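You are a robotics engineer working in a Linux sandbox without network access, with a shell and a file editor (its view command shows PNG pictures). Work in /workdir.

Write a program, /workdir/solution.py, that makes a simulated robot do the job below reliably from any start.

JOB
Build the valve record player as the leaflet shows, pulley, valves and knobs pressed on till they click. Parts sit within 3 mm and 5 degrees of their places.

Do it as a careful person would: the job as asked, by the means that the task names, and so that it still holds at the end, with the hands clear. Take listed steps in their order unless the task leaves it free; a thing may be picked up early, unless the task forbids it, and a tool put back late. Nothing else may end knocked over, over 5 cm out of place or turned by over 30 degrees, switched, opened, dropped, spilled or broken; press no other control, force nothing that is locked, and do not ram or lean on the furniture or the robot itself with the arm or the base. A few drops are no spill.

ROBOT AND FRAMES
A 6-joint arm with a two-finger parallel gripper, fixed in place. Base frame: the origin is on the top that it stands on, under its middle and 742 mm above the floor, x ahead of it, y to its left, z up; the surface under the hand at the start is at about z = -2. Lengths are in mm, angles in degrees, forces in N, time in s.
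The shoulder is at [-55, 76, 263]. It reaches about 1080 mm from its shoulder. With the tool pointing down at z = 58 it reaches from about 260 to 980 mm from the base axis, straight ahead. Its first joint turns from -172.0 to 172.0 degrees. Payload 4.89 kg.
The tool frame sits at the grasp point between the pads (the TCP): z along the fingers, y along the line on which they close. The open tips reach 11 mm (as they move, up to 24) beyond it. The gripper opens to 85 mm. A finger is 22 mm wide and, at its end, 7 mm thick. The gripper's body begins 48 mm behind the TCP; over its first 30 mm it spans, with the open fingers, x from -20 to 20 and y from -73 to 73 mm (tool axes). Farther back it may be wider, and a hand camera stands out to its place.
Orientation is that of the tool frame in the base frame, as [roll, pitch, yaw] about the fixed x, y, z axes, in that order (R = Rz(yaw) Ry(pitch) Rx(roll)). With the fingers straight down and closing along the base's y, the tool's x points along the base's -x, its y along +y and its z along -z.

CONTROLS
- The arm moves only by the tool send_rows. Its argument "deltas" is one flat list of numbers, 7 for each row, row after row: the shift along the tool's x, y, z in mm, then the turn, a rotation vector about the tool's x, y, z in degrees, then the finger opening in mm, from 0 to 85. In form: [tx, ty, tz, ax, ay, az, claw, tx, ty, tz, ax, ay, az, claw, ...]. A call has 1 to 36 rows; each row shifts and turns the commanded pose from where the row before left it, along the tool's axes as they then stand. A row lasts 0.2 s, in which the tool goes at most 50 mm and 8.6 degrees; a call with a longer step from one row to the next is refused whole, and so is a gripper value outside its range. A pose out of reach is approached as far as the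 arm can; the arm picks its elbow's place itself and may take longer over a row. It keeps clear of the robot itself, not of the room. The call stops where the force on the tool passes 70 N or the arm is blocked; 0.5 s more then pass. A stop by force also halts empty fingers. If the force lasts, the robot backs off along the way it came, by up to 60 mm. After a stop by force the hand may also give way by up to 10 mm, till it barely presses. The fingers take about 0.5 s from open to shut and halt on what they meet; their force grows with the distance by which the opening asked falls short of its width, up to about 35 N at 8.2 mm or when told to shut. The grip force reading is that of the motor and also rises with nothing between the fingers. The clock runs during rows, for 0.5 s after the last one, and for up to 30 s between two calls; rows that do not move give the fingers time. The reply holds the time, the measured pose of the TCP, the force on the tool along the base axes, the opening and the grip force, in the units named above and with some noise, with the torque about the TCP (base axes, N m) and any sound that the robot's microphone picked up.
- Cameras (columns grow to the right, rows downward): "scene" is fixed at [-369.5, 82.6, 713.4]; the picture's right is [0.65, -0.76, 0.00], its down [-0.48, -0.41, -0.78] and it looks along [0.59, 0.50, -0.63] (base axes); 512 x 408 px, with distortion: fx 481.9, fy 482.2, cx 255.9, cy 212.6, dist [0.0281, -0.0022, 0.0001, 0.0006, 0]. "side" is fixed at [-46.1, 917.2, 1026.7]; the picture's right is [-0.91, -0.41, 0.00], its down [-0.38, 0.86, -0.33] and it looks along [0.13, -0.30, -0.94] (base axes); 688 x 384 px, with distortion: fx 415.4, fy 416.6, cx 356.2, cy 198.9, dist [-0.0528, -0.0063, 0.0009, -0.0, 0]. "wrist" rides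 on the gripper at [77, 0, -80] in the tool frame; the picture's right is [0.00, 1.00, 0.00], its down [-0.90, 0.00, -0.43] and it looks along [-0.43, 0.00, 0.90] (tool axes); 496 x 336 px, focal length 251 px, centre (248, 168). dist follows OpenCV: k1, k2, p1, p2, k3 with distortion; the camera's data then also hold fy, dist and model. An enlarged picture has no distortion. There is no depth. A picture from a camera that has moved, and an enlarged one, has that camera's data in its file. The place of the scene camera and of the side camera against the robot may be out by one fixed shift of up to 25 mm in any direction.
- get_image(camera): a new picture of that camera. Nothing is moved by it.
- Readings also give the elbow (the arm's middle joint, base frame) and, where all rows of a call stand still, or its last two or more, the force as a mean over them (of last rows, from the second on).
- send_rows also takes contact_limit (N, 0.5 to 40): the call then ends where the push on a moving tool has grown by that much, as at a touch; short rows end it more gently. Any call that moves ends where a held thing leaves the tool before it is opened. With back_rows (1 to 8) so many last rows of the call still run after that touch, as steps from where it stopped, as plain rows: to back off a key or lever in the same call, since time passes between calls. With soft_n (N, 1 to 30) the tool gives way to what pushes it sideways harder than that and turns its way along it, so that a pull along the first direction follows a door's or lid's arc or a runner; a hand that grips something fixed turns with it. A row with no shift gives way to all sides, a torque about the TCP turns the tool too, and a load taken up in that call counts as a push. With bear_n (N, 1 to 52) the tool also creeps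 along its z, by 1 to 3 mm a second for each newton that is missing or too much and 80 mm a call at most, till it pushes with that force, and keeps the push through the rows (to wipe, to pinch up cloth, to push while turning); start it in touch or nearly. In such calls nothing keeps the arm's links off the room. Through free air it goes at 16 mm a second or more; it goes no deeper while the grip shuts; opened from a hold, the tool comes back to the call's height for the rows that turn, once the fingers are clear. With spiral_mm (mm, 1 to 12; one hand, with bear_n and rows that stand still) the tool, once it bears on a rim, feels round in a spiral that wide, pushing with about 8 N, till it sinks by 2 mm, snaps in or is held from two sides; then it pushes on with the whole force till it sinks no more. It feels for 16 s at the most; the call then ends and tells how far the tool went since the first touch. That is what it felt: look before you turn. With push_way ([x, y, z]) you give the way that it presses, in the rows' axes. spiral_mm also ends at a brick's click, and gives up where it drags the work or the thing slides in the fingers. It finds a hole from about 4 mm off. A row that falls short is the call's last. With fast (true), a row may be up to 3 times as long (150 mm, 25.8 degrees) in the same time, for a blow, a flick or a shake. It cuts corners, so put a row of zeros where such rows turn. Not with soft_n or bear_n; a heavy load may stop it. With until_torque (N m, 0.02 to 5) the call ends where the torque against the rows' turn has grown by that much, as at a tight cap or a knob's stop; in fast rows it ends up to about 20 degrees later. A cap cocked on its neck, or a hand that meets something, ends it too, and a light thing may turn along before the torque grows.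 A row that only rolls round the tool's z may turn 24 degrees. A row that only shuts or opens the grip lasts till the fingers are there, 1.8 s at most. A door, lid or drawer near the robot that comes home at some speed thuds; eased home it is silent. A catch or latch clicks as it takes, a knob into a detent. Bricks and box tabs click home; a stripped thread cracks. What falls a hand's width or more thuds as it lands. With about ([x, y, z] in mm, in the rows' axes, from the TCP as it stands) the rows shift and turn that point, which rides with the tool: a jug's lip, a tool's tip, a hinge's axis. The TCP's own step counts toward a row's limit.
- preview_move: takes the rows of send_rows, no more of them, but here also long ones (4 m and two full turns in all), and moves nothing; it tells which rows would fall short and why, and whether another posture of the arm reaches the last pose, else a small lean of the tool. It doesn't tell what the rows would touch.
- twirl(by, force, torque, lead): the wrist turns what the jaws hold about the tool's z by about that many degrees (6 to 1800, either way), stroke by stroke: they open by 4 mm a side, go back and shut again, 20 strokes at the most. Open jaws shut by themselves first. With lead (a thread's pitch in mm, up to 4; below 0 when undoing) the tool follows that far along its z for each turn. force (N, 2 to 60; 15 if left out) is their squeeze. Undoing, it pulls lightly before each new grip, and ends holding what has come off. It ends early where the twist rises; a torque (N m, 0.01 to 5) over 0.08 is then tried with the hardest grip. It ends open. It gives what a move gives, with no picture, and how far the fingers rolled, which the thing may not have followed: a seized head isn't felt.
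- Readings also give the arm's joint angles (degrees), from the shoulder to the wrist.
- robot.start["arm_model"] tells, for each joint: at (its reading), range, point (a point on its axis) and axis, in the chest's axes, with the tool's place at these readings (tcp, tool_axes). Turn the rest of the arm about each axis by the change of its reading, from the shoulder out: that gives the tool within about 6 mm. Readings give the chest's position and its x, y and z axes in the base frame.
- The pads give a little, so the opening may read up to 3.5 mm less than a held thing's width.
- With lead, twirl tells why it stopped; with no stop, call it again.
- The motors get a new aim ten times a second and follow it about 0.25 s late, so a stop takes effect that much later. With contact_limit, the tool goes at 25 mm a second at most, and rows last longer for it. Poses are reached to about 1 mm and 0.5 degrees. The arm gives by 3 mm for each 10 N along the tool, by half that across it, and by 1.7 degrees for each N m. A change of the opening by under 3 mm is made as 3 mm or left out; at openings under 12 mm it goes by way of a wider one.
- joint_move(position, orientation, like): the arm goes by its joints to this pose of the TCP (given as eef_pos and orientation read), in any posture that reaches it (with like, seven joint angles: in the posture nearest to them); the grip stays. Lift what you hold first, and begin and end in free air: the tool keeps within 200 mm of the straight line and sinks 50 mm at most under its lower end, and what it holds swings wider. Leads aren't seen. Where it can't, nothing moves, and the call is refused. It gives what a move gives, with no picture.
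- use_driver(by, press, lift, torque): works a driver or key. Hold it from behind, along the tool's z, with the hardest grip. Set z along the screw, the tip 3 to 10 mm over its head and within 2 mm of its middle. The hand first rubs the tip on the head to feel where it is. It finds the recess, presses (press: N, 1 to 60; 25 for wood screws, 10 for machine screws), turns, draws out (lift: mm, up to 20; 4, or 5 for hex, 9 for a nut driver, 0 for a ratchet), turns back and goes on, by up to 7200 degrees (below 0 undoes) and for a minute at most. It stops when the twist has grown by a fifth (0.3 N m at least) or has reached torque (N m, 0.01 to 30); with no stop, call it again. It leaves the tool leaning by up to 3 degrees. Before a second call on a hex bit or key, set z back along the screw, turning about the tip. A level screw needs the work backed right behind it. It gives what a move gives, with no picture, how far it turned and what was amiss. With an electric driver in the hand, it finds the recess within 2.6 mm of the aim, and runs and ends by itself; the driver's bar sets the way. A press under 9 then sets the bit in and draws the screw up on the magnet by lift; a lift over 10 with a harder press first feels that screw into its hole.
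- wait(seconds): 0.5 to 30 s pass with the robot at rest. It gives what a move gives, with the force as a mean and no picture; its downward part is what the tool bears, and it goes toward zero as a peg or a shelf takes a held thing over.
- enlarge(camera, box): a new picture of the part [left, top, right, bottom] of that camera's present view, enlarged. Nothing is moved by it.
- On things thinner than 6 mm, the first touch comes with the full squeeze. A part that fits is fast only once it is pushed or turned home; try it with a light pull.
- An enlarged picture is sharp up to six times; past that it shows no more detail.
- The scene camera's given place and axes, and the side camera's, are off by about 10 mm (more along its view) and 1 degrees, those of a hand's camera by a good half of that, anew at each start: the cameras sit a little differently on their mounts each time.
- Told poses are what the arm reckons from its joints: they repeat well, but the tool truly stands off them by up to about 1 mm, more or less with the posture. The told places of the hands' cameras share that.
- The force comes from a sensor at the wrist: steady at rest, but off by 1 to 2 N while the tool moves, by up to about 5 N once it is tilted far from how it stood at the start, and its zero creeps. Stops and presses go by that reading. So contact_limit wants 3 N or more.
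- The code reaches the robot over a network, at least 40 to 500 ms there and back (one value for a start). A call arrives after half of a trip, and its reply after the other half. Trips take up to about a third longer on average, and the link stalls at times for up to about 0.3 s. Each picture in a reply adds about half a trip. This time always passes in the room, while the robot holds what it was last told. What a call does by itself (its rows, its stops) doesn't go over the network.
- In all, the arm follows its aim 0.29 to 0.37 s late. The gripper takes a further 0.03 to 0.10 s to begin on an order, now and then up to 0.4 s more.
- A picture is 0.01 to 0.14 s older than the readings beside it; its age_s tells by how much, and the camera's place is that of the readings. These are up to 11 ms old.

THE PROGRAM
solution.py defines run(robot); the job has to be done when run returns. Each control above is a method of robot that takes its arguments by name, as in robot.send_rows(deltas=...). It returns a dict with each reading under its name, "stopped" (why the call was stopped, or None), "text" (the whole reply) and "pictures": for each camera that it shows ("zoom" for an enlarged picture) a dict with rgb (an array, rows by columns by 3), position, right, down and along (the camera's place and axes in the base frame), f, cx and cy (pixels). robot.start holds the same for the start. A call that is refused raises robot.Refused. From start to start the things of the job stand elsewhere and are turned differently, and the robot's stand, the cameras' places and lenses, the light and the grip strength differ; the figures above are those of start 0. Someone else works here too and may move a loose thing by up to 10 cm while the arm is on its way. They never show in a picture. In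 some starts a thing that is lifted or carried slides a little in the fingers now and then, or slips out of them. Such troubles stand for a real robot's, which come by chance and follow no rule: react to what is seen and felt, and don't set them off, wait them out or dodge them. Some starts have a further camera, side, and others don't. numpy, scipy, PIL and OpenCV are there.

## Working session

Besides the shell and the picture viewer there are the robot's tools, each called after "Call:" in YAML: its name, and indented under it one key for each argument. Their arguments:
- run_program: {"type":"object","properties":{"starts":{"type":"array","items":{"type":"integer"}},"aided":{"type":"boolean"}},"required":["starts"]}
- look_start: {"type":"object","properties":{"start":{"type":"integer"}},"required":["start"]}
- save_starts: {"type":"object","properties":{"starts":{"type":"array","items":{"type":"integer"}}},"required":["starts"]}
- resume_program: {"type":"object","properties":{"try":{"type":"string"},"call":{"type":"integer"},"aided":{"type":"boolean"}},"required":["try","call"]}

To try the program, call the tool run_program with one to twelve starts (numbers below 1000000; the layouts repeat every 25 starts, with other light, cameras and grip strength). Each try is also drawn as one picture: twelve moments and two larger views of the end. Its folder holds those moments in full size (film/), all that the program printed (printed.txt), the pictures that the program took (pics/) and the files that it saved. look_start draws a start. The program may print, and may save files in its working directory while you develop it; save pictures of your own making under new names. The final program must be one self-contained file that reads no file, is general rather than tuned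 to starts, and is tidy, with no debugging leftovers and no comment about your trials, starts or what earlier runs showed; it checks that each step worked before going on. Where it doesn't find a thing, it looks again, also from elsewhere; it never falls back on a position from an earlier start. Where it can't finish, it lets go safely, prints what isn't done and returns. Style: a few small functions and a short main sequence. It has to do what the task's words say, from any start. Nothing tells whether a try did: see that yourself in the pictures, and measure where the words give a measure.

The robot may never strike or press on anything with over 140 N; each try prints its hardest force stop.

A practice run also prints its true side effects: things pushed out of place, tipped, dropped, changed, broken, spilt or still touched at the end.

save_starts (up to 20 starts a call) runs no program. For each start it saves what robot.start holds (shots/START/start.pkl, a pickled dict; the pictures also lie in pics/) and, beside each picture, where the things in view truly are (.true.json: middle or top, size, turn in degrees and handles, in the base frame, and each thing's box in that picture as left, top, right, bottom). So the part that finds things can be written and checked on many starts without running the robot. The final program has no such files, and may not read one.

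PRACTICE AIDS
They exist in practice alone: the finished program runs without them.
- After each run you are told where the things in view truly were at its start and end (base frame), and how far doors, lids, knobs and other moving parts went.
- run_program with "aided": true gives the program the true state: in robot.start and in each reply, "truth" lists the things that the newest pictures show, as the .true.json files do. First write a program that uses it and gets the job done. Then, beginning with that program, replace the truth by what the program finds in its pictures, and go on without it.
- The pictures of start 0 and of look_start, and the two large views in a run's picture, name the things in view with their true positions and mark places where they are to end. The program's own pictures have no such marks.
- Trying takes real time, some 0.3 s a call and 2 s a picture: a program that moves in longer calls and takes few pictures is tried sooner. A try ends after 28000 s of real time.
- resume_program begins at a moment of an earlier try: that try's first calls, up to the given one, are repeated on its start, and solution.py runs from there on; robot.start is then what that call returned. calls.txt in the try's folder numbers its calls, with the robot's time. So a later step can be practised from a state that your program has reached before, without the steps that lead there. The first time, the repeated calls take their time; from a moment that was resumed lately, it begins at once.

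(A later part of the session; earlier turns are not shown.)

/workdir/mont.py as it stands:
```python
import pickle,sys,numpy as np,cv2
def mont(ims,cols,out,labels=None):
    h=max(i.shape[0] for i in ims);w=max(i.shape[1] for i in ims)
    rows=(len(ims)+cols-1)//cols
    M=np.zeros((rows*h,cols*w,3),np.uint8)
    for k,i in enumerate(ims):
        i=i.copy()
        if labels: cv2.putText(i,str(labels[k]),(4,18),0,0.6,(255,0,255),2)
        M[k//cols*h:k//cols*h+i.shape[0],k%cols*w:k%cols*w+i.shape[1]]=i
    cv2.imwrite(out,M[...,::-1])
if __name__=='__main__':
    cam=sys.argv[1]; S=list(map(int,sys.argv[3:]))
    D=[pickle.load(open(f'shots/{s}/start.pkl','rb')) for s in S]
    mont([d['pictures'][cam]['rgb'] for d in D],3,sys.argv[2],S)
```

View /workdir/v/a.png

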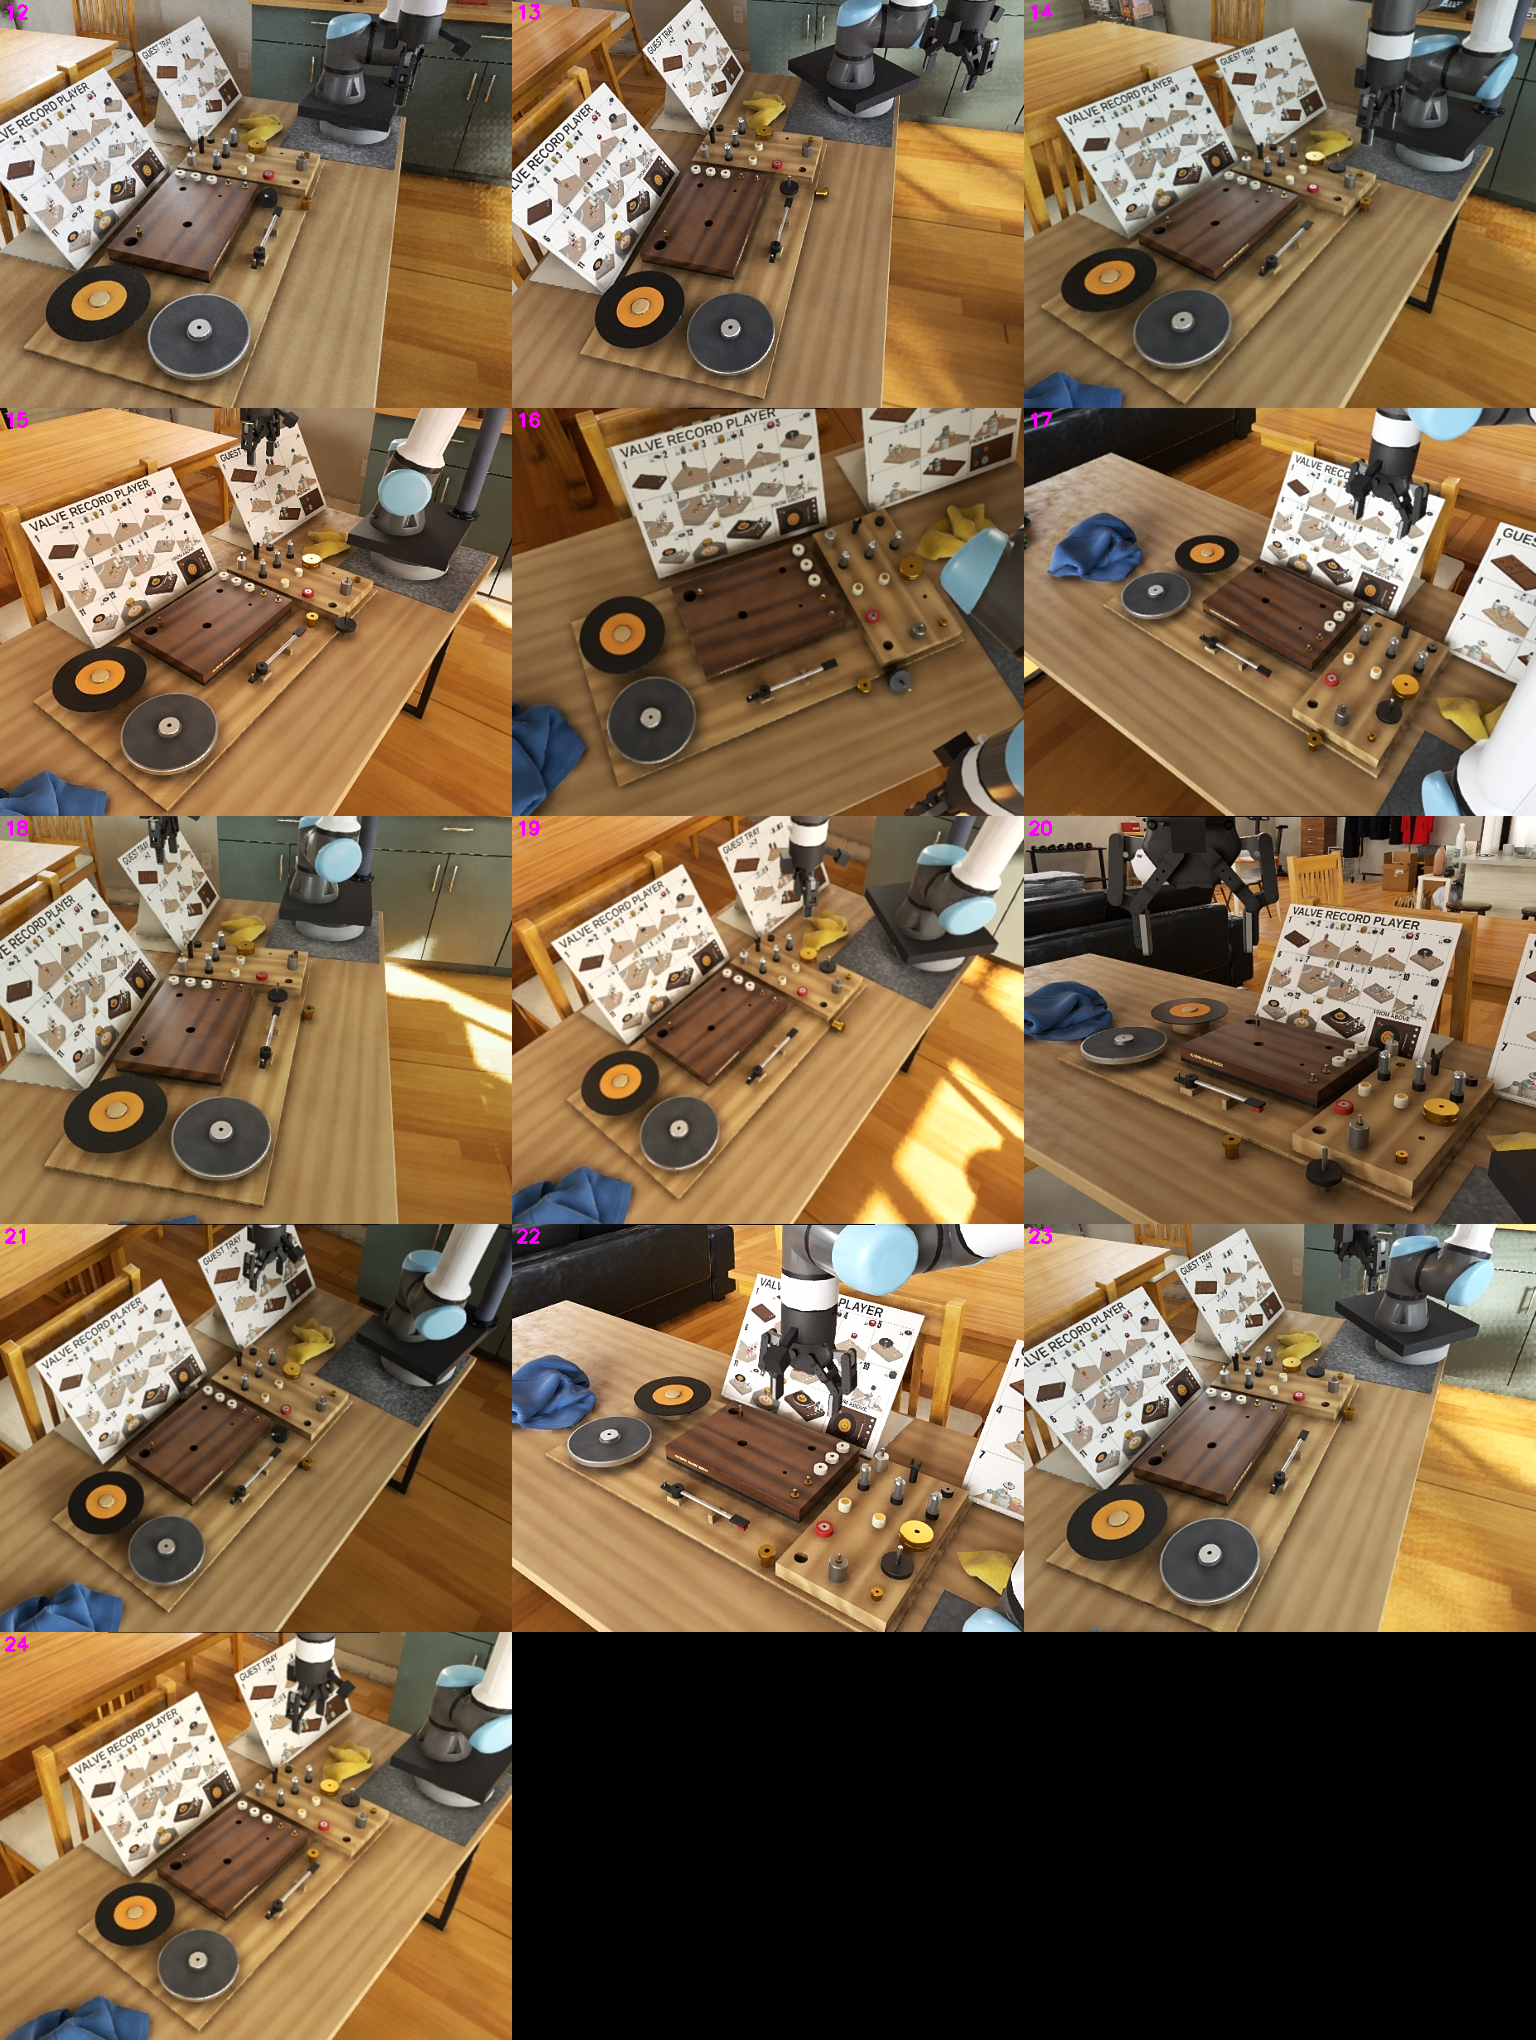

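```bash
cd /workdir; cat > solution.py <<'E'
import numpy as np
def run(robot):
    print([m for m in dir(robot) if not m.startswith('_')])
    for box in ([95,0,315,175],[95,10,205,95],[200,0,310,85],[110,75,215,170],[205,55,315,150]):
        r=robot.enlarge(camera='scene',box=box)
        p=r['pictures']['zoom']
        print({k:(v if k!='rgb' else v.shape) for k,v in p.items()}, r['text'], list(r))
    r=robot.enlarge(camera='wrist',box=[200,100,300,200])
    p=r['pictures']['zoom']
    print({k:(v if k!='rgb' else v.shape) for k,v in p.items()}, r['text'])
    r=robot.enlarge(camera='wrist',box=[0,0,496,336])
    p=r['pictures']['zoom']
    print({k:(v if k!='rgb' else v.shape) for k,v in p.items()}, r['text'])
    r=robot.send_rows(deltas=[0,0,-5,0,0,0,85])
    print(r['text'],list(r),list(r['pictures']))
    print(r.get('truth'))
    r=robot.get_image(camera='wrist')
    print(r['text'],list(r),list(r['pictures']))
    print(r.get('truth'))
E
```

```text
(no output)
```

Call:
run_program:
  starts: [16]
  aided: true

```text
start 16: the program ran to its end; ended at 2 s after 9 calls; force stops 0; side effects: none; picture: runs/004_start16/film.png
truly, at the start (base frame, mm): main bearing middle [49.0, 512.0, 13.0], turned 27.0 degrees; spindle hub middle [20.0, 443.0, 23.0], turned 32.0 degrees; drive motor middle [87.0, 360.0, 60.0], turned -97.0 degrees; vinyl single middle [386.0, 893.0, 48.0], turned -97.0 degrees; idler wheel middle [164.0, 416.0, 41.0], turned -97.0 degrees; arm pillar middle [373.0, 391.0, 49.0], turned -97.0 degrees; platter middle [199.0, 916.0, 34.0], turned -97.0 degrees; record weight middle [219.0, 279.0, 45.0], turned -97.0 degrees; tone arm middle [130.0, 637.0, 29.0], turned -7.0 degrees; arm rest middle [365.0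, 327.0, 50.0], turned -97.0 degrees; counterweight middle [358.0, 262.0, 42.0], turned -97.0 degrees; motor pulley middle [80.0, 295.0, 41.0], turned -97.0 degrees; radio valve middle [303.0, 400.0, 58.0], turned -97.0 degrees; radio valve middle [296.0, 335.0, 58.0], turned -97.0 degrees; radio valve middle [288.0, 271.0, 58.0], turned -97.0 degrees; control knob middle [234.0, 408.0, 43.0], turned -97.0 degrees
truly, at the end (base frame, mm): main bearing middle [49.0, 512.0, 13.0], turned 27.0 degrees; spindle hub middle [20.0, 443.0, 23.0], turned 32.0 degrees; drive motor middle [87.0, 360.0, 60.0], turned -97.0 degrees; vinyl single middle [386.0, 893.0, 48.0], turned -97.0 degrees; idler wheel middle [164.0, 416.0, 41.0], turned -97.0 degrees; arm pillar middle [373.0, 391.0, 49.0], turned -97.0 degrees; platter middle [199.0, 916.0, 34.0], turned -97.0 degrees; record weight middle [219.0, 279.0, 45.0], turned -97.0 degrees; tone arm middle [130.0, 637.0, 29.0], turned -7.0 degrees; arm rest middle [365.0, 327.0, 50.0], turned -97.0 degrees; counterweight middle [358.0, 262.0, 42.0], turned -97.0 degrees; motor pulley middle [80.0, 295.0, 41.0], turned -97.0 degrees; radio valve middle [303.0, 400.0, 58.0], turned -97.0 degrees; radio valve middle [296.0, 335.0, 58.0], turned -97.0 degrees; radio valve middle [288.0, 271.0, 58.0], turned -97.0 degrees; control knob middle [234.0, 408.0, 43.0], turned -97.0 degrees
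 58.0], 'size': [22.0, 22.0, 62.0], 'yaw': -97.0, 'tilt': 0, 'foot_top_z': [27.0, 89.0]}, {'name': 'control knob', 'centre': [234.0, 408.0, 43.0], 'size': [22.0, 22.0, 16.0], 'yaw': -97.0, 'tilt': 0, 'foot_top_z': [35.0, 51.0]}]
taken ['stopped', 'text', 'taken', 'truth', 'pictures'] ['wrist']
[{'name': 'main bearing', 'centre': [49.0, 512.0, 13.0], 'size': [28.0, 28.0, 30.0], 'yaw': 27.0, 'tilt': 0, 'foot_top_z': [-2.0, 28.0]}, {'name': 'spindle hub', 'centre': [20.0, 443.0, 23.0], 'size': [50.0, 50.0, 71.0], 'yaw': 32.0, 'tilt': 49, 'foot_top_z': [-26.0, 72.0]}, {'name': 'drive motor', 'centre': [87.0, 360.0, 60.0], 'size': [28.0, 28.0, 49.0], 'yaw': -97.0, 'tilt': 0, 'foot_top_z': [35.0, 84.0]}, {'name': 'vinyl single', 'centre': [386.0, 893.0, 48.0], 'size': [175.0, 175.0, 2.0], 'yaw': -97.0, 'tilt': 0, 'foot_top_z': [47.0, 49.0]}, {'name': 'idler wheel', 'centre': [164.0, 416.0, 41.0], 'size': [30.0, 30.0, 12.0], 'yaw': -97.0, 'tilt': 0, 'foot_top_z': [35.0, 47.0]}, {'name': 'arm pillar', 'centre': [373.0, 391.0, 49.0], 'size': [26.0, 26.0, 67.0], 'yaw': -97.0, 'tilt': 0, 'foot_top_z': [15.0, 82.0]}, {'name': 'platter', 'centre': [199.0, 916.0, 34.0], 'size': [170.0, 170.0, 21.0], 'yaw': -97.0, 'tilt': 0, 'foot_top_z': [23.0, 44.0]}, {'name': 'record weight', 'centre': [219.0, 279.0, 45.0], 'size': [52.0, 52.0, 20.0], 'yaw': -97.0, 'tilt': 0, 'foot_top_z': [35.0, 55.0]}, {'name': 'tone arm', 'centre': [130.0, 637.0, 29.0], 'size': [24.0, 200.0, 19.0], 'yaw': -7.0, 'tilt': 0, 'foot_top_z': [19.0, 38.0]}, {'name': 'arm rest', 'centre': [365.0, 327.0, 50.0], 'size': [18.0, 14.0, 65.0], 'yaw': -97.0, 'tilt': 0, 'foot_top_z': [17.0, 82.0]}, {'name': 'counterweight', 'centre': [358.0, 262.0, 42.0], 'size': [22.0, 22.0, 13.0], 'yaw': -97.0, 'tilt': 0, 'foot_top_z': [35.0,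 48.0]}, {'name': 'motor pulley', 'centre': [80.0, 295.0, 41.0], 'size': [16.0, 16.0, 12.0], 'yaw': -97.0, 'tilt': 0, 'foot_top_z': [35.0, 47.0]}, {'name': 'radio valve', 'centre': [303.0, 400.0, 58.0], 'size': [22.0, 22.0, 62.0], 'yaw': -97.0, 'tilt': 0, 'foot_top_z': [27.0, 89.0]}, {'name': 'radio valve', 'centre': [296.0, 335.0, 58.0], 'size': [22.0, 22.0, 62.0], 'yaw': -97.0, 'tilt': 0, 'foot_top_z': [27.0, 89.0]}, {'name': 'radio valve', 'centre': [288.0, 271.0, 58.0], 'size': [22.0, 22.0, 62.0], 'yaw': -97.0, 'tilt': 0, 'foot_top_z': [27.0, 89.0]}, {'name': 'control knob', 'centre': [234.0, 408.0, 43.0], 'size': [22.0, 22.0, 16.0], 'yaw': -97.0, 'tilt': 0, 'foot_top_z': [35.0, 51.0]}]
```

```bash
cd /workdir; ls -R runs/004_start16; cut -c1-900 runs/004_start16/printed.txt; cat runs/004_start16/calls.txt
```

```text
runs/004_start16:
calls.txt
film
film.png
pics
printed.txt
solution.py

runs/004_start16/film:
00_0s.png
01_0s.png
02_0s.png
03_0s.png
04_0s.png
05_0s.png
06_2s.png
07_2s.png
08_2s.png
09_2s.png
10_2s.png
11_2s.png

runs/004_start16/pics:
000_scene.json
000_scene.png
000_side.json
000_side.png
000_wrist.json
000_wrist.png
001_zoom.json
001_zoom.png
002_zoom.json
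002_zoom.png
003_zoom.json
003_zoom.png
004_zoom.json
004_zoom.png
005_zoom.json
005_zoom.png
006_zoom.json
006_zoom.png
007_zoom.json
007_zoom.png
009_wrist.json
009_wrist.png
['Refused', 'start']
{'position': array([ -99.7,  845.6, 1017.7]), 'right': array([-0.4994, -0.8664,  0.    ]), 'down': array([-0.7836,  0.4517, -0.4266]), 'along': array([ 0.3696, -0.213 , -0.9044]), 'f': 1163.5, 'cx': 374.2, 'cy': 492.9, 'age_s': 0.032, 'rgb': (410, 512, 3)} 2.33 times; it has an f, cx and cy of its own ['stopped', 'text', '2.33 times; it has an f, cx and cy of its own', 'truth', 'pictures']
{'position': array([ -99.7,  845.6, 1017.7]), 'right': array([-0.4994, -0.8664,  0.    ]), 'down': array([-0.7836,  0.4517, -0.4266]), 'along': array([ 0.3696, -0.213 , -0.9044]), 'f': 2329.6, 'cx': 748.6, 'cy': 948.6, 'age_s': 0.032, 'rgb': (410, 512, 3)} 4.67 times; it has an f, cx and cy of its own ['stopped', 'text', '4.67 times; it has an f, cx and cy of its own', 'truth', 'pictures']
{'position': array([ -99.7,  845.6, 1017.7]), 'right': array([-0.4994, -0.8664,  0.    ]), 'down': array([-0.7836,  0.4517, -0.4266]), 'along': array([ 0.3696, -0.213 , -0.9044]), 'f': 2326.1, 'cx': 260.1, 'cy': 985.4, 'age_s': 0.045, 'rgb': (410, 512, 3)} 4.66 times; it has an f, cx and cy of its own ['stopped', 'text', '4.66 times; it has an f, cx and cy of its own', 'truth', 'pictures']
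{'position': array([ -99.7,  845.6, 1017.7]), 'right': array([-0.4994, -0.8664,  0.    ]), 'down': array([-0.7836,  0.4517, -0.4266]), 'along': array([ 0.3696, -0.213 , -0.9044]), 'f': 2157.8, 'cx': 659.3, 'cy': 593.4, 'age_s': 0.035, 'rgb': (410, 512, 3)} 4.33 times; it has an f, cx and cy of its own ['stopped', 'text', '4.33 times; it has an f, cx and cy of its own', 'truth', 'pictures']
{'position': array([ -99.7,  845.6, 1017.7]), 'right': array([-0.4994, -0.8664,  0.    ]), 'down': array([-0.7836,  0.4517, -0.4266]), 'along': array([ 0.3696, -0.213 , -0.9044]), 'f': 2159.7, 'cx': 238.2, 'cy': 680.1, 'age_s': 0.039, 'rgb': (410, 512, 3)} 4.33 times; it has an f, cx and cy of its own ['stopped', 'text', '4.33 times; it has an f, cx and cy of its own', 'truth', 'pictures']
{'position': array([-246.2,  604.6,  411.4]), 'right': array([ 8.0e-04,  1.0e+00, -1.5e-03]), 'down': array([ 9.032e-01, -1.000e-04,  4.292e-01]), 'along': array([ 0.4292, -0.0017, -0.9032]), 'f': 842.1, 'cx': 241.3, 'cy': 228.5, 'age_s': 0.035, 'rgb': (336, 496, 3)} 3.36 times; it has an f, cx and cy of its own
{'position': array([-246.2,  604.6,  411.4]), 'right': array([ 9.0e-04,  1.0e+00, -1.5e-03]), 'down': array([ 9.032e-01, -1.000e-04,  4.292e-01]), 'along': array([ 0.4292, -0.0017, -0.9032]), 'f': 250.6, 'cx': 248.0, 'cy': 168.0, 'age_s': 0.015, 'rgb': (336, 496, 3)} 1.00 times; it has an f, cx and cy of its own
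time_s: 1.5
eef_pos: [-170.3, 605.1, 337.6]
orientation: [-180.0, 0.0, -180.0]
wrist_force: [-0.5, -0.1, -0.7]
torque: [0.02, -0.05, 0.02]
opening: 85.2
gripper_force: 0.2
joint angles: [98.9, 20.7, 0.0, 81.3, 102.0, 90.0, 98.9]
elbow: [30.0, 147.0, 661.0]
joints allow a turn about the tool's z of: [70.0, -270.0]
chest position: [-0.0, -0.1, 262.9]
chest axes: [[1.0, 0.0, 0.0], [0.0, 1.0, 0.0], [0.0, 0.0, 1.0]] ['stopped', 'text', 'time_s', 'eef_pos', 'orientation', 'wrist_force', 'torque', 'opening', 'gripper_force', 'joint angles', 'elbow', "joints allow a turn about the tool's z of", 'chest position', 'chest axes', 'truth', 'pictures'] []
[{'name': 'main bearing', 'centre': [49.0, 512.0, 13.0], 'size': [28.0, 28.0, 30.0], 'yaw': 27.0, 'tilt': 0, 'foot_top_z': [-2.0, 28.0]}, {'name': 'spindle hub', 'centre': [20.0, 443.0, 23.0], 'size': [50.0, 50.0, 71.0], 'yaw': 32.0, 'tilt': 49, 'foot_top_z': [-26.0, 72.0]}, {'name': 'drive motor', 'centre': [87.0, 360.0, 60.0], 'size': [28.0, 28.0, 49.0], 'yaw': -97.0, 'tilt': 0, 'foot_top_z': [35.0, 84.0]}, {'name': 'vinyl single', 'centre': [386.0, 893.0, 48.0], 'size': [175.0, 175.0, 2.0], 'yaw': -97.0, 'tilt': 0, 'foot_top_z': [47.0, 49.0]}, {'name': 'idler wheel', 'centre': [164.0, 416.0, 41.0], 'size': [30.0, 30.0, 12.0], 'yaw': -97.0, 'tilt': 0, 'foot_top_z': [35.0, 47.0]}, {'name': 'arm pillar', 'centre': [373.0, 391.0, 49.0], 'size': [26.0, 26.0, 67.0], 'yaw': -97.0, 'tilt': 0, 'foot_top_z': [15.0, 82.0]}, {'name': 'platter', 'centre': [199.0, 916.0, 34.0], 'size': [170.0, 170.
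taken ['stopped', 'text', 'taken', 'truth', 'pictures'] ['wrist']
[{'name': 'main bearing', 'centre': [49.0, 512.0, 13.0], 'size': [28.0, 28.0, 30.0], 'yaw': 27.0, 'tilt': 0, 'foot_top_z': [-2.0, 28.0]}, {'name': 'spindle hub', 'centre': [20.0, 443.0, 23.0], 'size': [50.0, 50.0, 71.0], 'yaw': 32.0, 'tilt': 49, 'foot_top_z': [-26.0, 72.0]}, {'name': 'drive motor', 'centre': [87.0, 360.0, 60.0], 'size': [28.0, 28.0, 49.0], 'yaw': -97.0, 'tilt': 0, 'foot_top_z': [35.0, 84.0]}, {'name': 'vinyl single', 'centre': [386.0, 893.0, 48.0], 'size': [175.0, 175.0, 2.0], 'yaw': -97.0, 'tilt': 0, 'foot_top_z': [47.0, 49.0]}, {'name': 'idler wheel', 'centre': [164.0, 416.0, 41.0], 'size': [30.0, 30.0, 12.0], 'yaw': -97.0, 'tilt': 0, 'foot_top_z': [35.0, 47.0]}, {'name': 'arm pillar', 'centre': [373.0, 391.0, 49.0], 'size': [26.0, 26.0, 67.0], 'yaw': -97.0, 'tilt': 0, 'foot_top_z': [15.0, 82.0]}, {'name': 'platter', 'centre': [199.0, 916.0, 34.0], 'size': [170.0, 170.
1 0.1 s enlarge
2 0.2 s enlarge
3 0.2 s enlarge
4 0.3 s enlarge
5 0.4 s enlarge
6 0.5 s enlarge
7 0.6 s enlarge
8 1.5 s send_rows
9 1.6 s get_image
```

View /workdir/runs/004_start16/film.png

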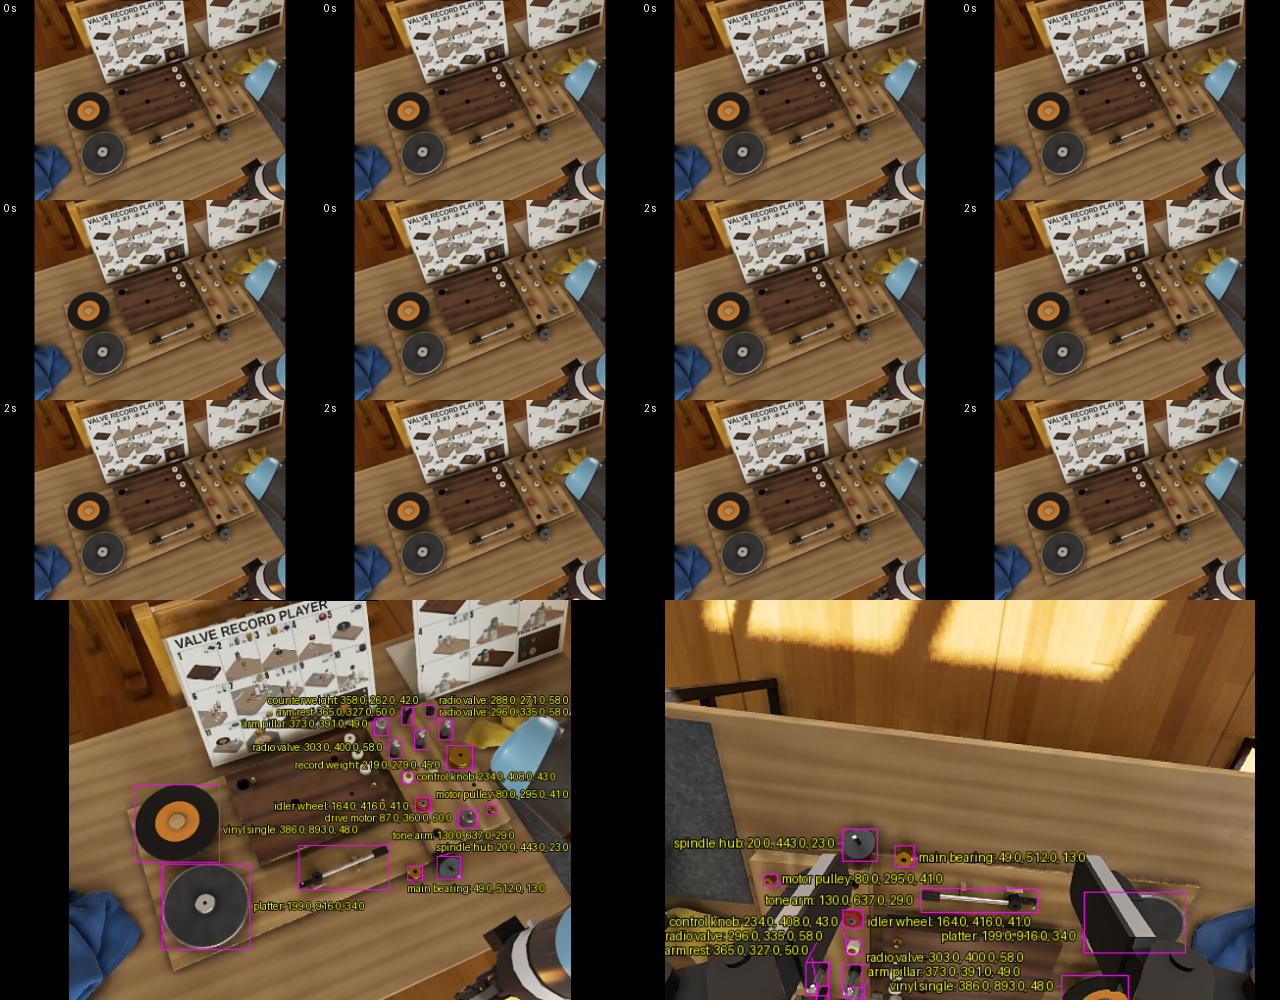

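```bash
cd /workdir; cat > mp.py <<'E'
import sys,cv2,glob,os
from mont import mont
# mp.py rundir cols out idx...
d=sys.argv[1];cols=int(sys.argv[2]);out=sys.argv[3]
fs=sorted(glob.glob(d+'/pics/*.png'))
idx=[]
for a in sys.argv[4:]:
    if '-' in a: x,y=a.split('-'); idx+=range(int(x),int(y)+1)
    else: idx.append(int(a))
fs=[f for i in idx for f in fs if int(os.path.basename(f).split('_')[0])==i]
mont([cv2.imread(f)[...,::-1] for f in fs],cols,out,[os.path.basename(f)[:-4] for f in fs])
E
python3 mp.py runs/004_start16 2 v/a.png 2-5
```

```text
(no output)
```

View /workdir/v/a.png

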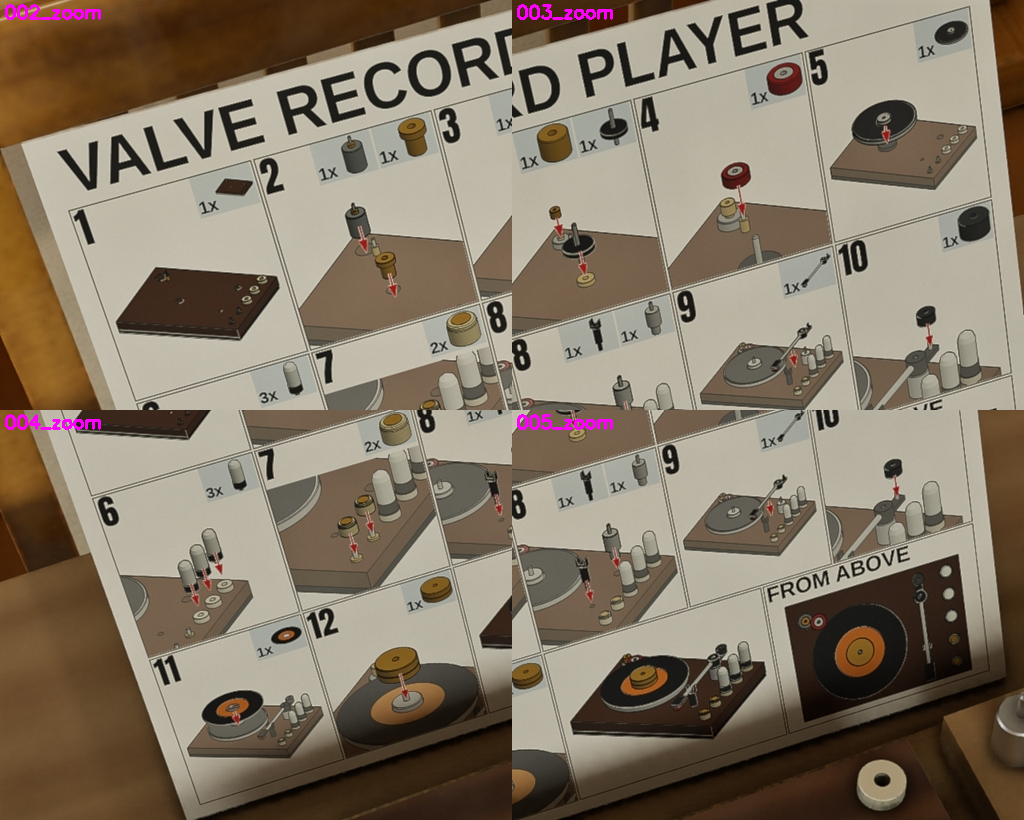

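```bash
cd /workdir; mkdir -p exp; cat > exp/lib0.py <<'E'
import numpy as np, cv2, pickle
from scipy.spatial.transform import Rotation as Rot
Z=np.array([0,0,1.])
def unit(v):
    v=np.asarray(v,float); return v/np.linalg.norm(v)
def rot(axis,deg): return Rot.from_rotvec(unit(axis)*np.radians(deg)).as_matrix()
def down(phi,tilt=0):
    "tool pointing down, camera side towards phi; tilt about tool y"
    c,s=np.cos(np.radians(phi)),np.sin(np.radians(phi))
    return np.array([[c,s,0],[s,-c,0],[0,0,-1.]])@rot([0,1,0],tilt)
CAM=np.array([77,0,-80.]); LOOK=np.array([-0.4288,0,0.9034])
class Arm:
    def __init__(s,robot):
        s.robot=robot; s.take(robot.start); s.claw=85.; s.log=[]
    def take(s,r):
        s.r=r
        s.p=np.array(r['eef_pos'],float); s.R=Rot.from_euler('xyz',r['orientation'],degrees=True).as_matrix()
        s.F=np.array(r['wrist_force'])
        if 'truth' in r: s.truth=r['truth']
        return r
    def rows(s,way,step=40,turn=8):
        p,R=s.p,s.R; out=[]
        for q,Q in way:
            rv=Rot.from_matrix(R.T@Q).as_rotvec()
            n=int(max(1,np.ceil(np.linalg.norm(q-p)/step),np.ceil(np.degrees(np.linalg.norm(rv))/turn)))
            for i in range(n):
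                Ri=R@Rot.from_rotvec(rv*i/n).as_matrix()
                out.append([*(Ri.T@(q-p)/n),*np.degrees(rv/n),s.claw])
            p,R=q,Q
        return out
    def go(s,p,R=None,step=40,turn=8,still=1,**k):
        rows=s.rows([(np.array(p,float),s.R if R is None else R)],step,turn)+[[0]*6+[s.claw]]*still
        for i in range(0,len(rows),36):
            r=s.take(s.robot.send_rows(deltas=[float(x) for row in rows[i:i+36] for x in row],**k))
            if r['stopped']: print('STOP',r['stopped']); break
        return r
    def grip(s,w,n=2):
        s.claw=w
        return s.take(s.robot.send_rows(deltas=[0,0,0,0,0,0,w]*n))
    def zoom(s,pt,mag):
        q=s.R.T@(pt-s.p)-CAM
        z=q@LOOK; u=248+250.6*q[1]/z; v=168+250.6*(q@[-.9034,0,-.4288])/z
        w,h=248/mag,168/mag
        u=np.clip(u,w,496-w); v=np.clip(v,h,336-h)
        r=s.robot.enlarge(camera='wrist',box=[float(u-w),float(v-h),float(u+w),float(v+h)])
        s.log.append((s.p,s.R,{k:v for k,v in r['pictures']['zoom'].items() if k!='rgb'},s.r['joint angles'],s.r['opening']))
        if 'truth' in r: s.truth=r['truth']
        return r['pictures']['zoom']
    def view(s,pt,R,dist,off=0):
        "put the camera so that pt is off degrees above its axis"
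        d=rot([0,1,0],off)@LOOK
        s.go(pt-R@(CAM+dist*d),R)
    def say(s,tag=''):
        r=s.r
        print(tag,r['time_s'],r['eef_pos'],r['orientation'],'F',r['wrist_force'],'T',r['torque'],'open',r['opening'],r['gripper_force'],r['stopped'],[l for l in r['text'].split('\n') if l.split(':')[0] not in ('time_s','eef_pos','orientation','wrist_force','torque','opening','gripper_force','joint angles','elbow','chest position','chest axes',"joints allow a turn about the tool's z of")])
def kitframe(truth):
    T={t['name']:np.array(t['centre']) for t in truth}
    yaw=np.degrees(np.arctan2(*(T['spindle hub' if 0 else 'record weight']-T['platter'])[1::-1])-np.arctan2(97,630))
    Rk=rot(Z,yaw); o=T['platter']*[1,1,0]
    return (lambda x,y,z: o+Rk@np.array([x,y,z],float)),yaw
E
cat > exp/e1.py <<'E'
def run(robot):
    a=Arm(robot); K,yaw=kitframe(a.truth)
    R0=down(yaw-90)
    # calibration views around the sockets
    c=K(425,160,45)
    for phi,tilt,dist in [(-90,0,300),(-90,20,300),(-90,-20,260),(-135,0,300),(-45,0,300),(0,0,300),(45,0,330),(90,0,330),(0,20,220),(-90,0,220)]:
        a.view(c,down(yaw+phi,tilt),dist,5); a.say(); a.zoom(c,2.5)
    for pt in [K(160,215,45),K(260,150,40),K(385,215,40),K(390,90,40),K(425,50,50),K(425,180,45)]:
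        a.view(pt,R0,190,5); a.zoom(pt,5)
    for y in (-43,27,97,167,237):
        for x in (500,565,630):
            pt=K(x,y,55 if y>150 else 48)
            a.view(pt,down(yaw-90,-25),200,-3); a.zoom(pt,3.5)
    for pt in [K(210,-35,30),K(360,-35,30),K(0,0,40),K(0,188,48)]:
        a.view(pt,R0,200,5); a.say(); a.zoom(pt,3)
    pickle.dump(a.log,open('log.pkl','wb'))
E
cat exp/lib0.py exp/e1.py > solution.py
```

```text
(no output)
```

Call:
run_program:
  starts: [0]
  aided: true

```text
start 0: the program ran to its end; ended at 67 s after 70 calls; force stops 0; side effects: none; picture: runs/005_start0/film.png
truly, at the start (base frame, mm): main bearing middle [-8.0, 359.0, 13.0], turned 18.0 degrees; spindle hub middle [139.0, 284.0, 45.0], turned -94.0 degrees; drive motor middle [74.0, 354.0, 60.0], turned -94.0 degrees; vinyl single middle [345.0, 902.0, 48.0], turned -94.0 degrees; idler wheel middle [148.0, 414.0, 41.0], turned -94.0 degrees; arm pillar middle [358.0, 400.0, 49.0], turned -94.0 degrees; platter middle [158.0, 914.0, 34.0], turned -94.0 degrees; record weight middle [209.0, 279.0, 45.0], turned -94.0 degrees; tone arm middle [103.0, 632.0, 29.0], turned -4.0 degrees; arm rest middle [353.0, 335.0, 50.0], turned -94.0 degrees; counterweight middle [349.0, 270.0, 42.0], turned -94.0 degrees; motor pulley middle [70.0, 289.0, 41.0], turned -94.0 degrees; radio valve middle [288.0, 404.0, 58.0], turned -94.0 degrees; radio valve middle [283.0, 339.0, 58.0], turned -94.0 degrees; radio valve middle [279.0, 275.0, 58.0], turned -94.0 degrees; control knob middle [218.0, 409.0, 43.0], turned -94.0 degrees
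truly, at the end (base frame, mm): main bearing middle [-8.0, 359.0, 13.0], turned 18.0 degrees; spindle hub middle [139.0, 284.0, 45.0], turned -94.0 degrees; drive motor middle [74.0, 354.0, 60.0], turned -94.0 degrees; vinyl single middle [345.0, 902.0, 48.0], turned -94.0 degrees; idler wheel middle [148.0, 414.0, 41.0], turned -94.0 degrees; arm pillar middle [358.0, 400.0, 49.0], turned -94.0 degrees; platter middle [158.0, 914.0, 34.0], turned -94.0 degrees; record weight middle [209.0, 279.0, 45.0], turned -94.0 degrees; tone arm middle [103.0, 632.0, 29.0], turned -4.0 degrees; arm rest middle [353.0, 335.0, 50.0], turned -94.0 degrees; counterweight middle [349.0, 270.0, 42.0], turned -94.0 degrees; motor pulley middle [70.0, 289.0, 41.0], turned -94.0 degrees; radio valve middle [288.0, 404.0, 58.0], turned -94.0 degrees; radio valve middle [283.0, 339.0, 58.0], turned -94.0 degrees; radio valve middle [279.0, 275.0, 58.0], turned -94.0 degrees; control knob middle [218.0, 409.0, 43.0], turned -94.0 degrees
 1.5 [258.5, 480.9, 246.7] [180.0, -0.2, 175.8] F [0.1, 0.6, 0.1] T [-0.09, 0.02, 0.01] open 85.1 0.1 None []
 3.1 [329.6, 474.7, 243.1] [179.8, -19.6, 176.0] F [0.1, 0.4, -0.1] T [-0.06, 0.03, 0.04] open 85.1 0.1 None []
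 5.0 [218.3, 483.6, 194.6] [-179.8, 19.7, 175.8] F [0.0, 0.0, 0.2] T [0.04, -0.02, -0.02] open 85.1 0.1 None []
 7.4 [268.5, 500.1, 246.9] [-179.9, -0.2, 130.7] F [-0.1, -0.1, -0.3] T [0.04, -0.03, 0.01] open 85.1 0.0 None []
 10.8 [266.3, 460.4, 245.5] [-179.9, 0.3, -139.2] F [0.6, 0.4, -0.2] T [-0.03, 0.08, 0.0] open 85.1 0.1 None []
 12.9 [285.0, 450.6, 246.3] [-179.7, -0.3, -93.9] F [-0.2, 0.1, -0.3] T [-0.01, -0.03, 0.02] open 85.1 0.0 None []
 15.1 [311.5, 450.4, 273.6] [-180.0, 0.1, -49.1] F [-0.7, 0.4, -0.5] T [-0.07, -0.1, -0.01] open 85.1 0.2 None []
 17.2 [324.5, 476.0, 274.5] [179.8, 0.1, -4.2] F [0.1, -0.5, -0.6] T [0.11, 0.01, 0.0] open 85.1 0.1 None []
 20.6 [289.8, 521.5, 163.4] [179.7, -19.9, -94.2] F [0.0, 0.7, 0.0] T [-0.09, 0.0, 0.0] open 85.1 0.0 None []
 24.0 [286.7, 478.7, 172.1] [179.9, 0.4, 175.8] F [0.2, 0.8, -0.5] T [-0.1, 0.02, 0.02] open 85.1 0.1 None []
 61.4 [115.1, 706.2, 137.4] [180.0, 0.2, 175.7] F [0.5, 0.3, -0.2] T [-0.05, 0.07, 0.01] open 85.1 0.1 None []
 63.2 [105.2, 557.2, 137.1] [179.9, -0.3, 176.2] F [0.2, 0.9, -0.2] T [-0.1, 0.02, 0.01] open 85.1 0.1 None []
 66.4 [166.1, 911.7, 147.2] [179.8, 0.1, 175.7] F [-0.5, -0.9, -0.1] T [0.12, -0.09, 0.03] open 85.1 0.1 None []
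 67.4 [178.3, 910.6, 147.5] [179.7, 0.1, 175.7] F [0.3, 0.4, 0.1] T [-0.07, 0.02, 0.02] open 85.1 0.2 None ['out of reach, approached as far as the arm can: row 1 (row 1: joint 3 at its end (1 is at the shoulder); short by 25.0 mm and 0.0 degrees)']
```

```bash
cd /workdir; ls runs/005_start0 runs/005_start0/pics | tr '\n' ' '; python3 mp.py runs/005_start0 3 v/a.png 2-6 22-32;  python3 mp.py runs/005_start0 3 v/b.png 34-62; python3 mp.py runs/005_start0 2 v/c.png 64-70
```

```text
runs/005_start0: calls.txt film film.png log.pkl pics printed.txt solution.py  runs/005_start0/pics: 000_scene.json 000_scene.png 000_side.json 000_side.png 000_wrist.json 000_wrist.png 002_zoom.json 002_zoom.png 004_zoom.json 004_zoom.png 007_zoom.json 007_zoom.png 009_zoom.json 009_zoom.png 012_zoom.json 012_zoom.png 014_zoom.json 014_zoom.png 016_zoom.json 016_zoom.png 019_zoom.json 019_zoom.png 021_zoom.json 021_zoom.png 024_zoom.json 024_zoom.png 026_zoom.json 026_zoom.png 028_zoom.json 028_zoom.png 031_zoom.json 031_zoom.png 033_zoom.json 033_zoom.png 035_zoom.json 035_zoom.png 037_zoom.json 037_zoom.png 040_zoom.json 040_zoom.png 042_zoom.json 042_zoom.png 044_zoom.json 044_zoom.png 046_zoom.json 046_zoom.png 049_zoom.json 049_zoom.png 051_zoom.json 051_zoom.png 053_zoom.json 053_zoom.png 055_zoom.json 055_zoom.png 058_zoom.json 058_zoom.png 060_zoom.json 060_zoom.png 062_zoom.json 062_zoom.png 064_zoom.json 064_zoom.png 067_zoom.json 067_zoom.png 069_zoom.json 069_zoom.png 071_zoom.json 071_zoom.png 074_zoom.json 074_zoom.png 076_zoom.json 076_zoom.png 078_zoom.json 078_zoom.png 081_zoom.json 081_zoom.png 
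```

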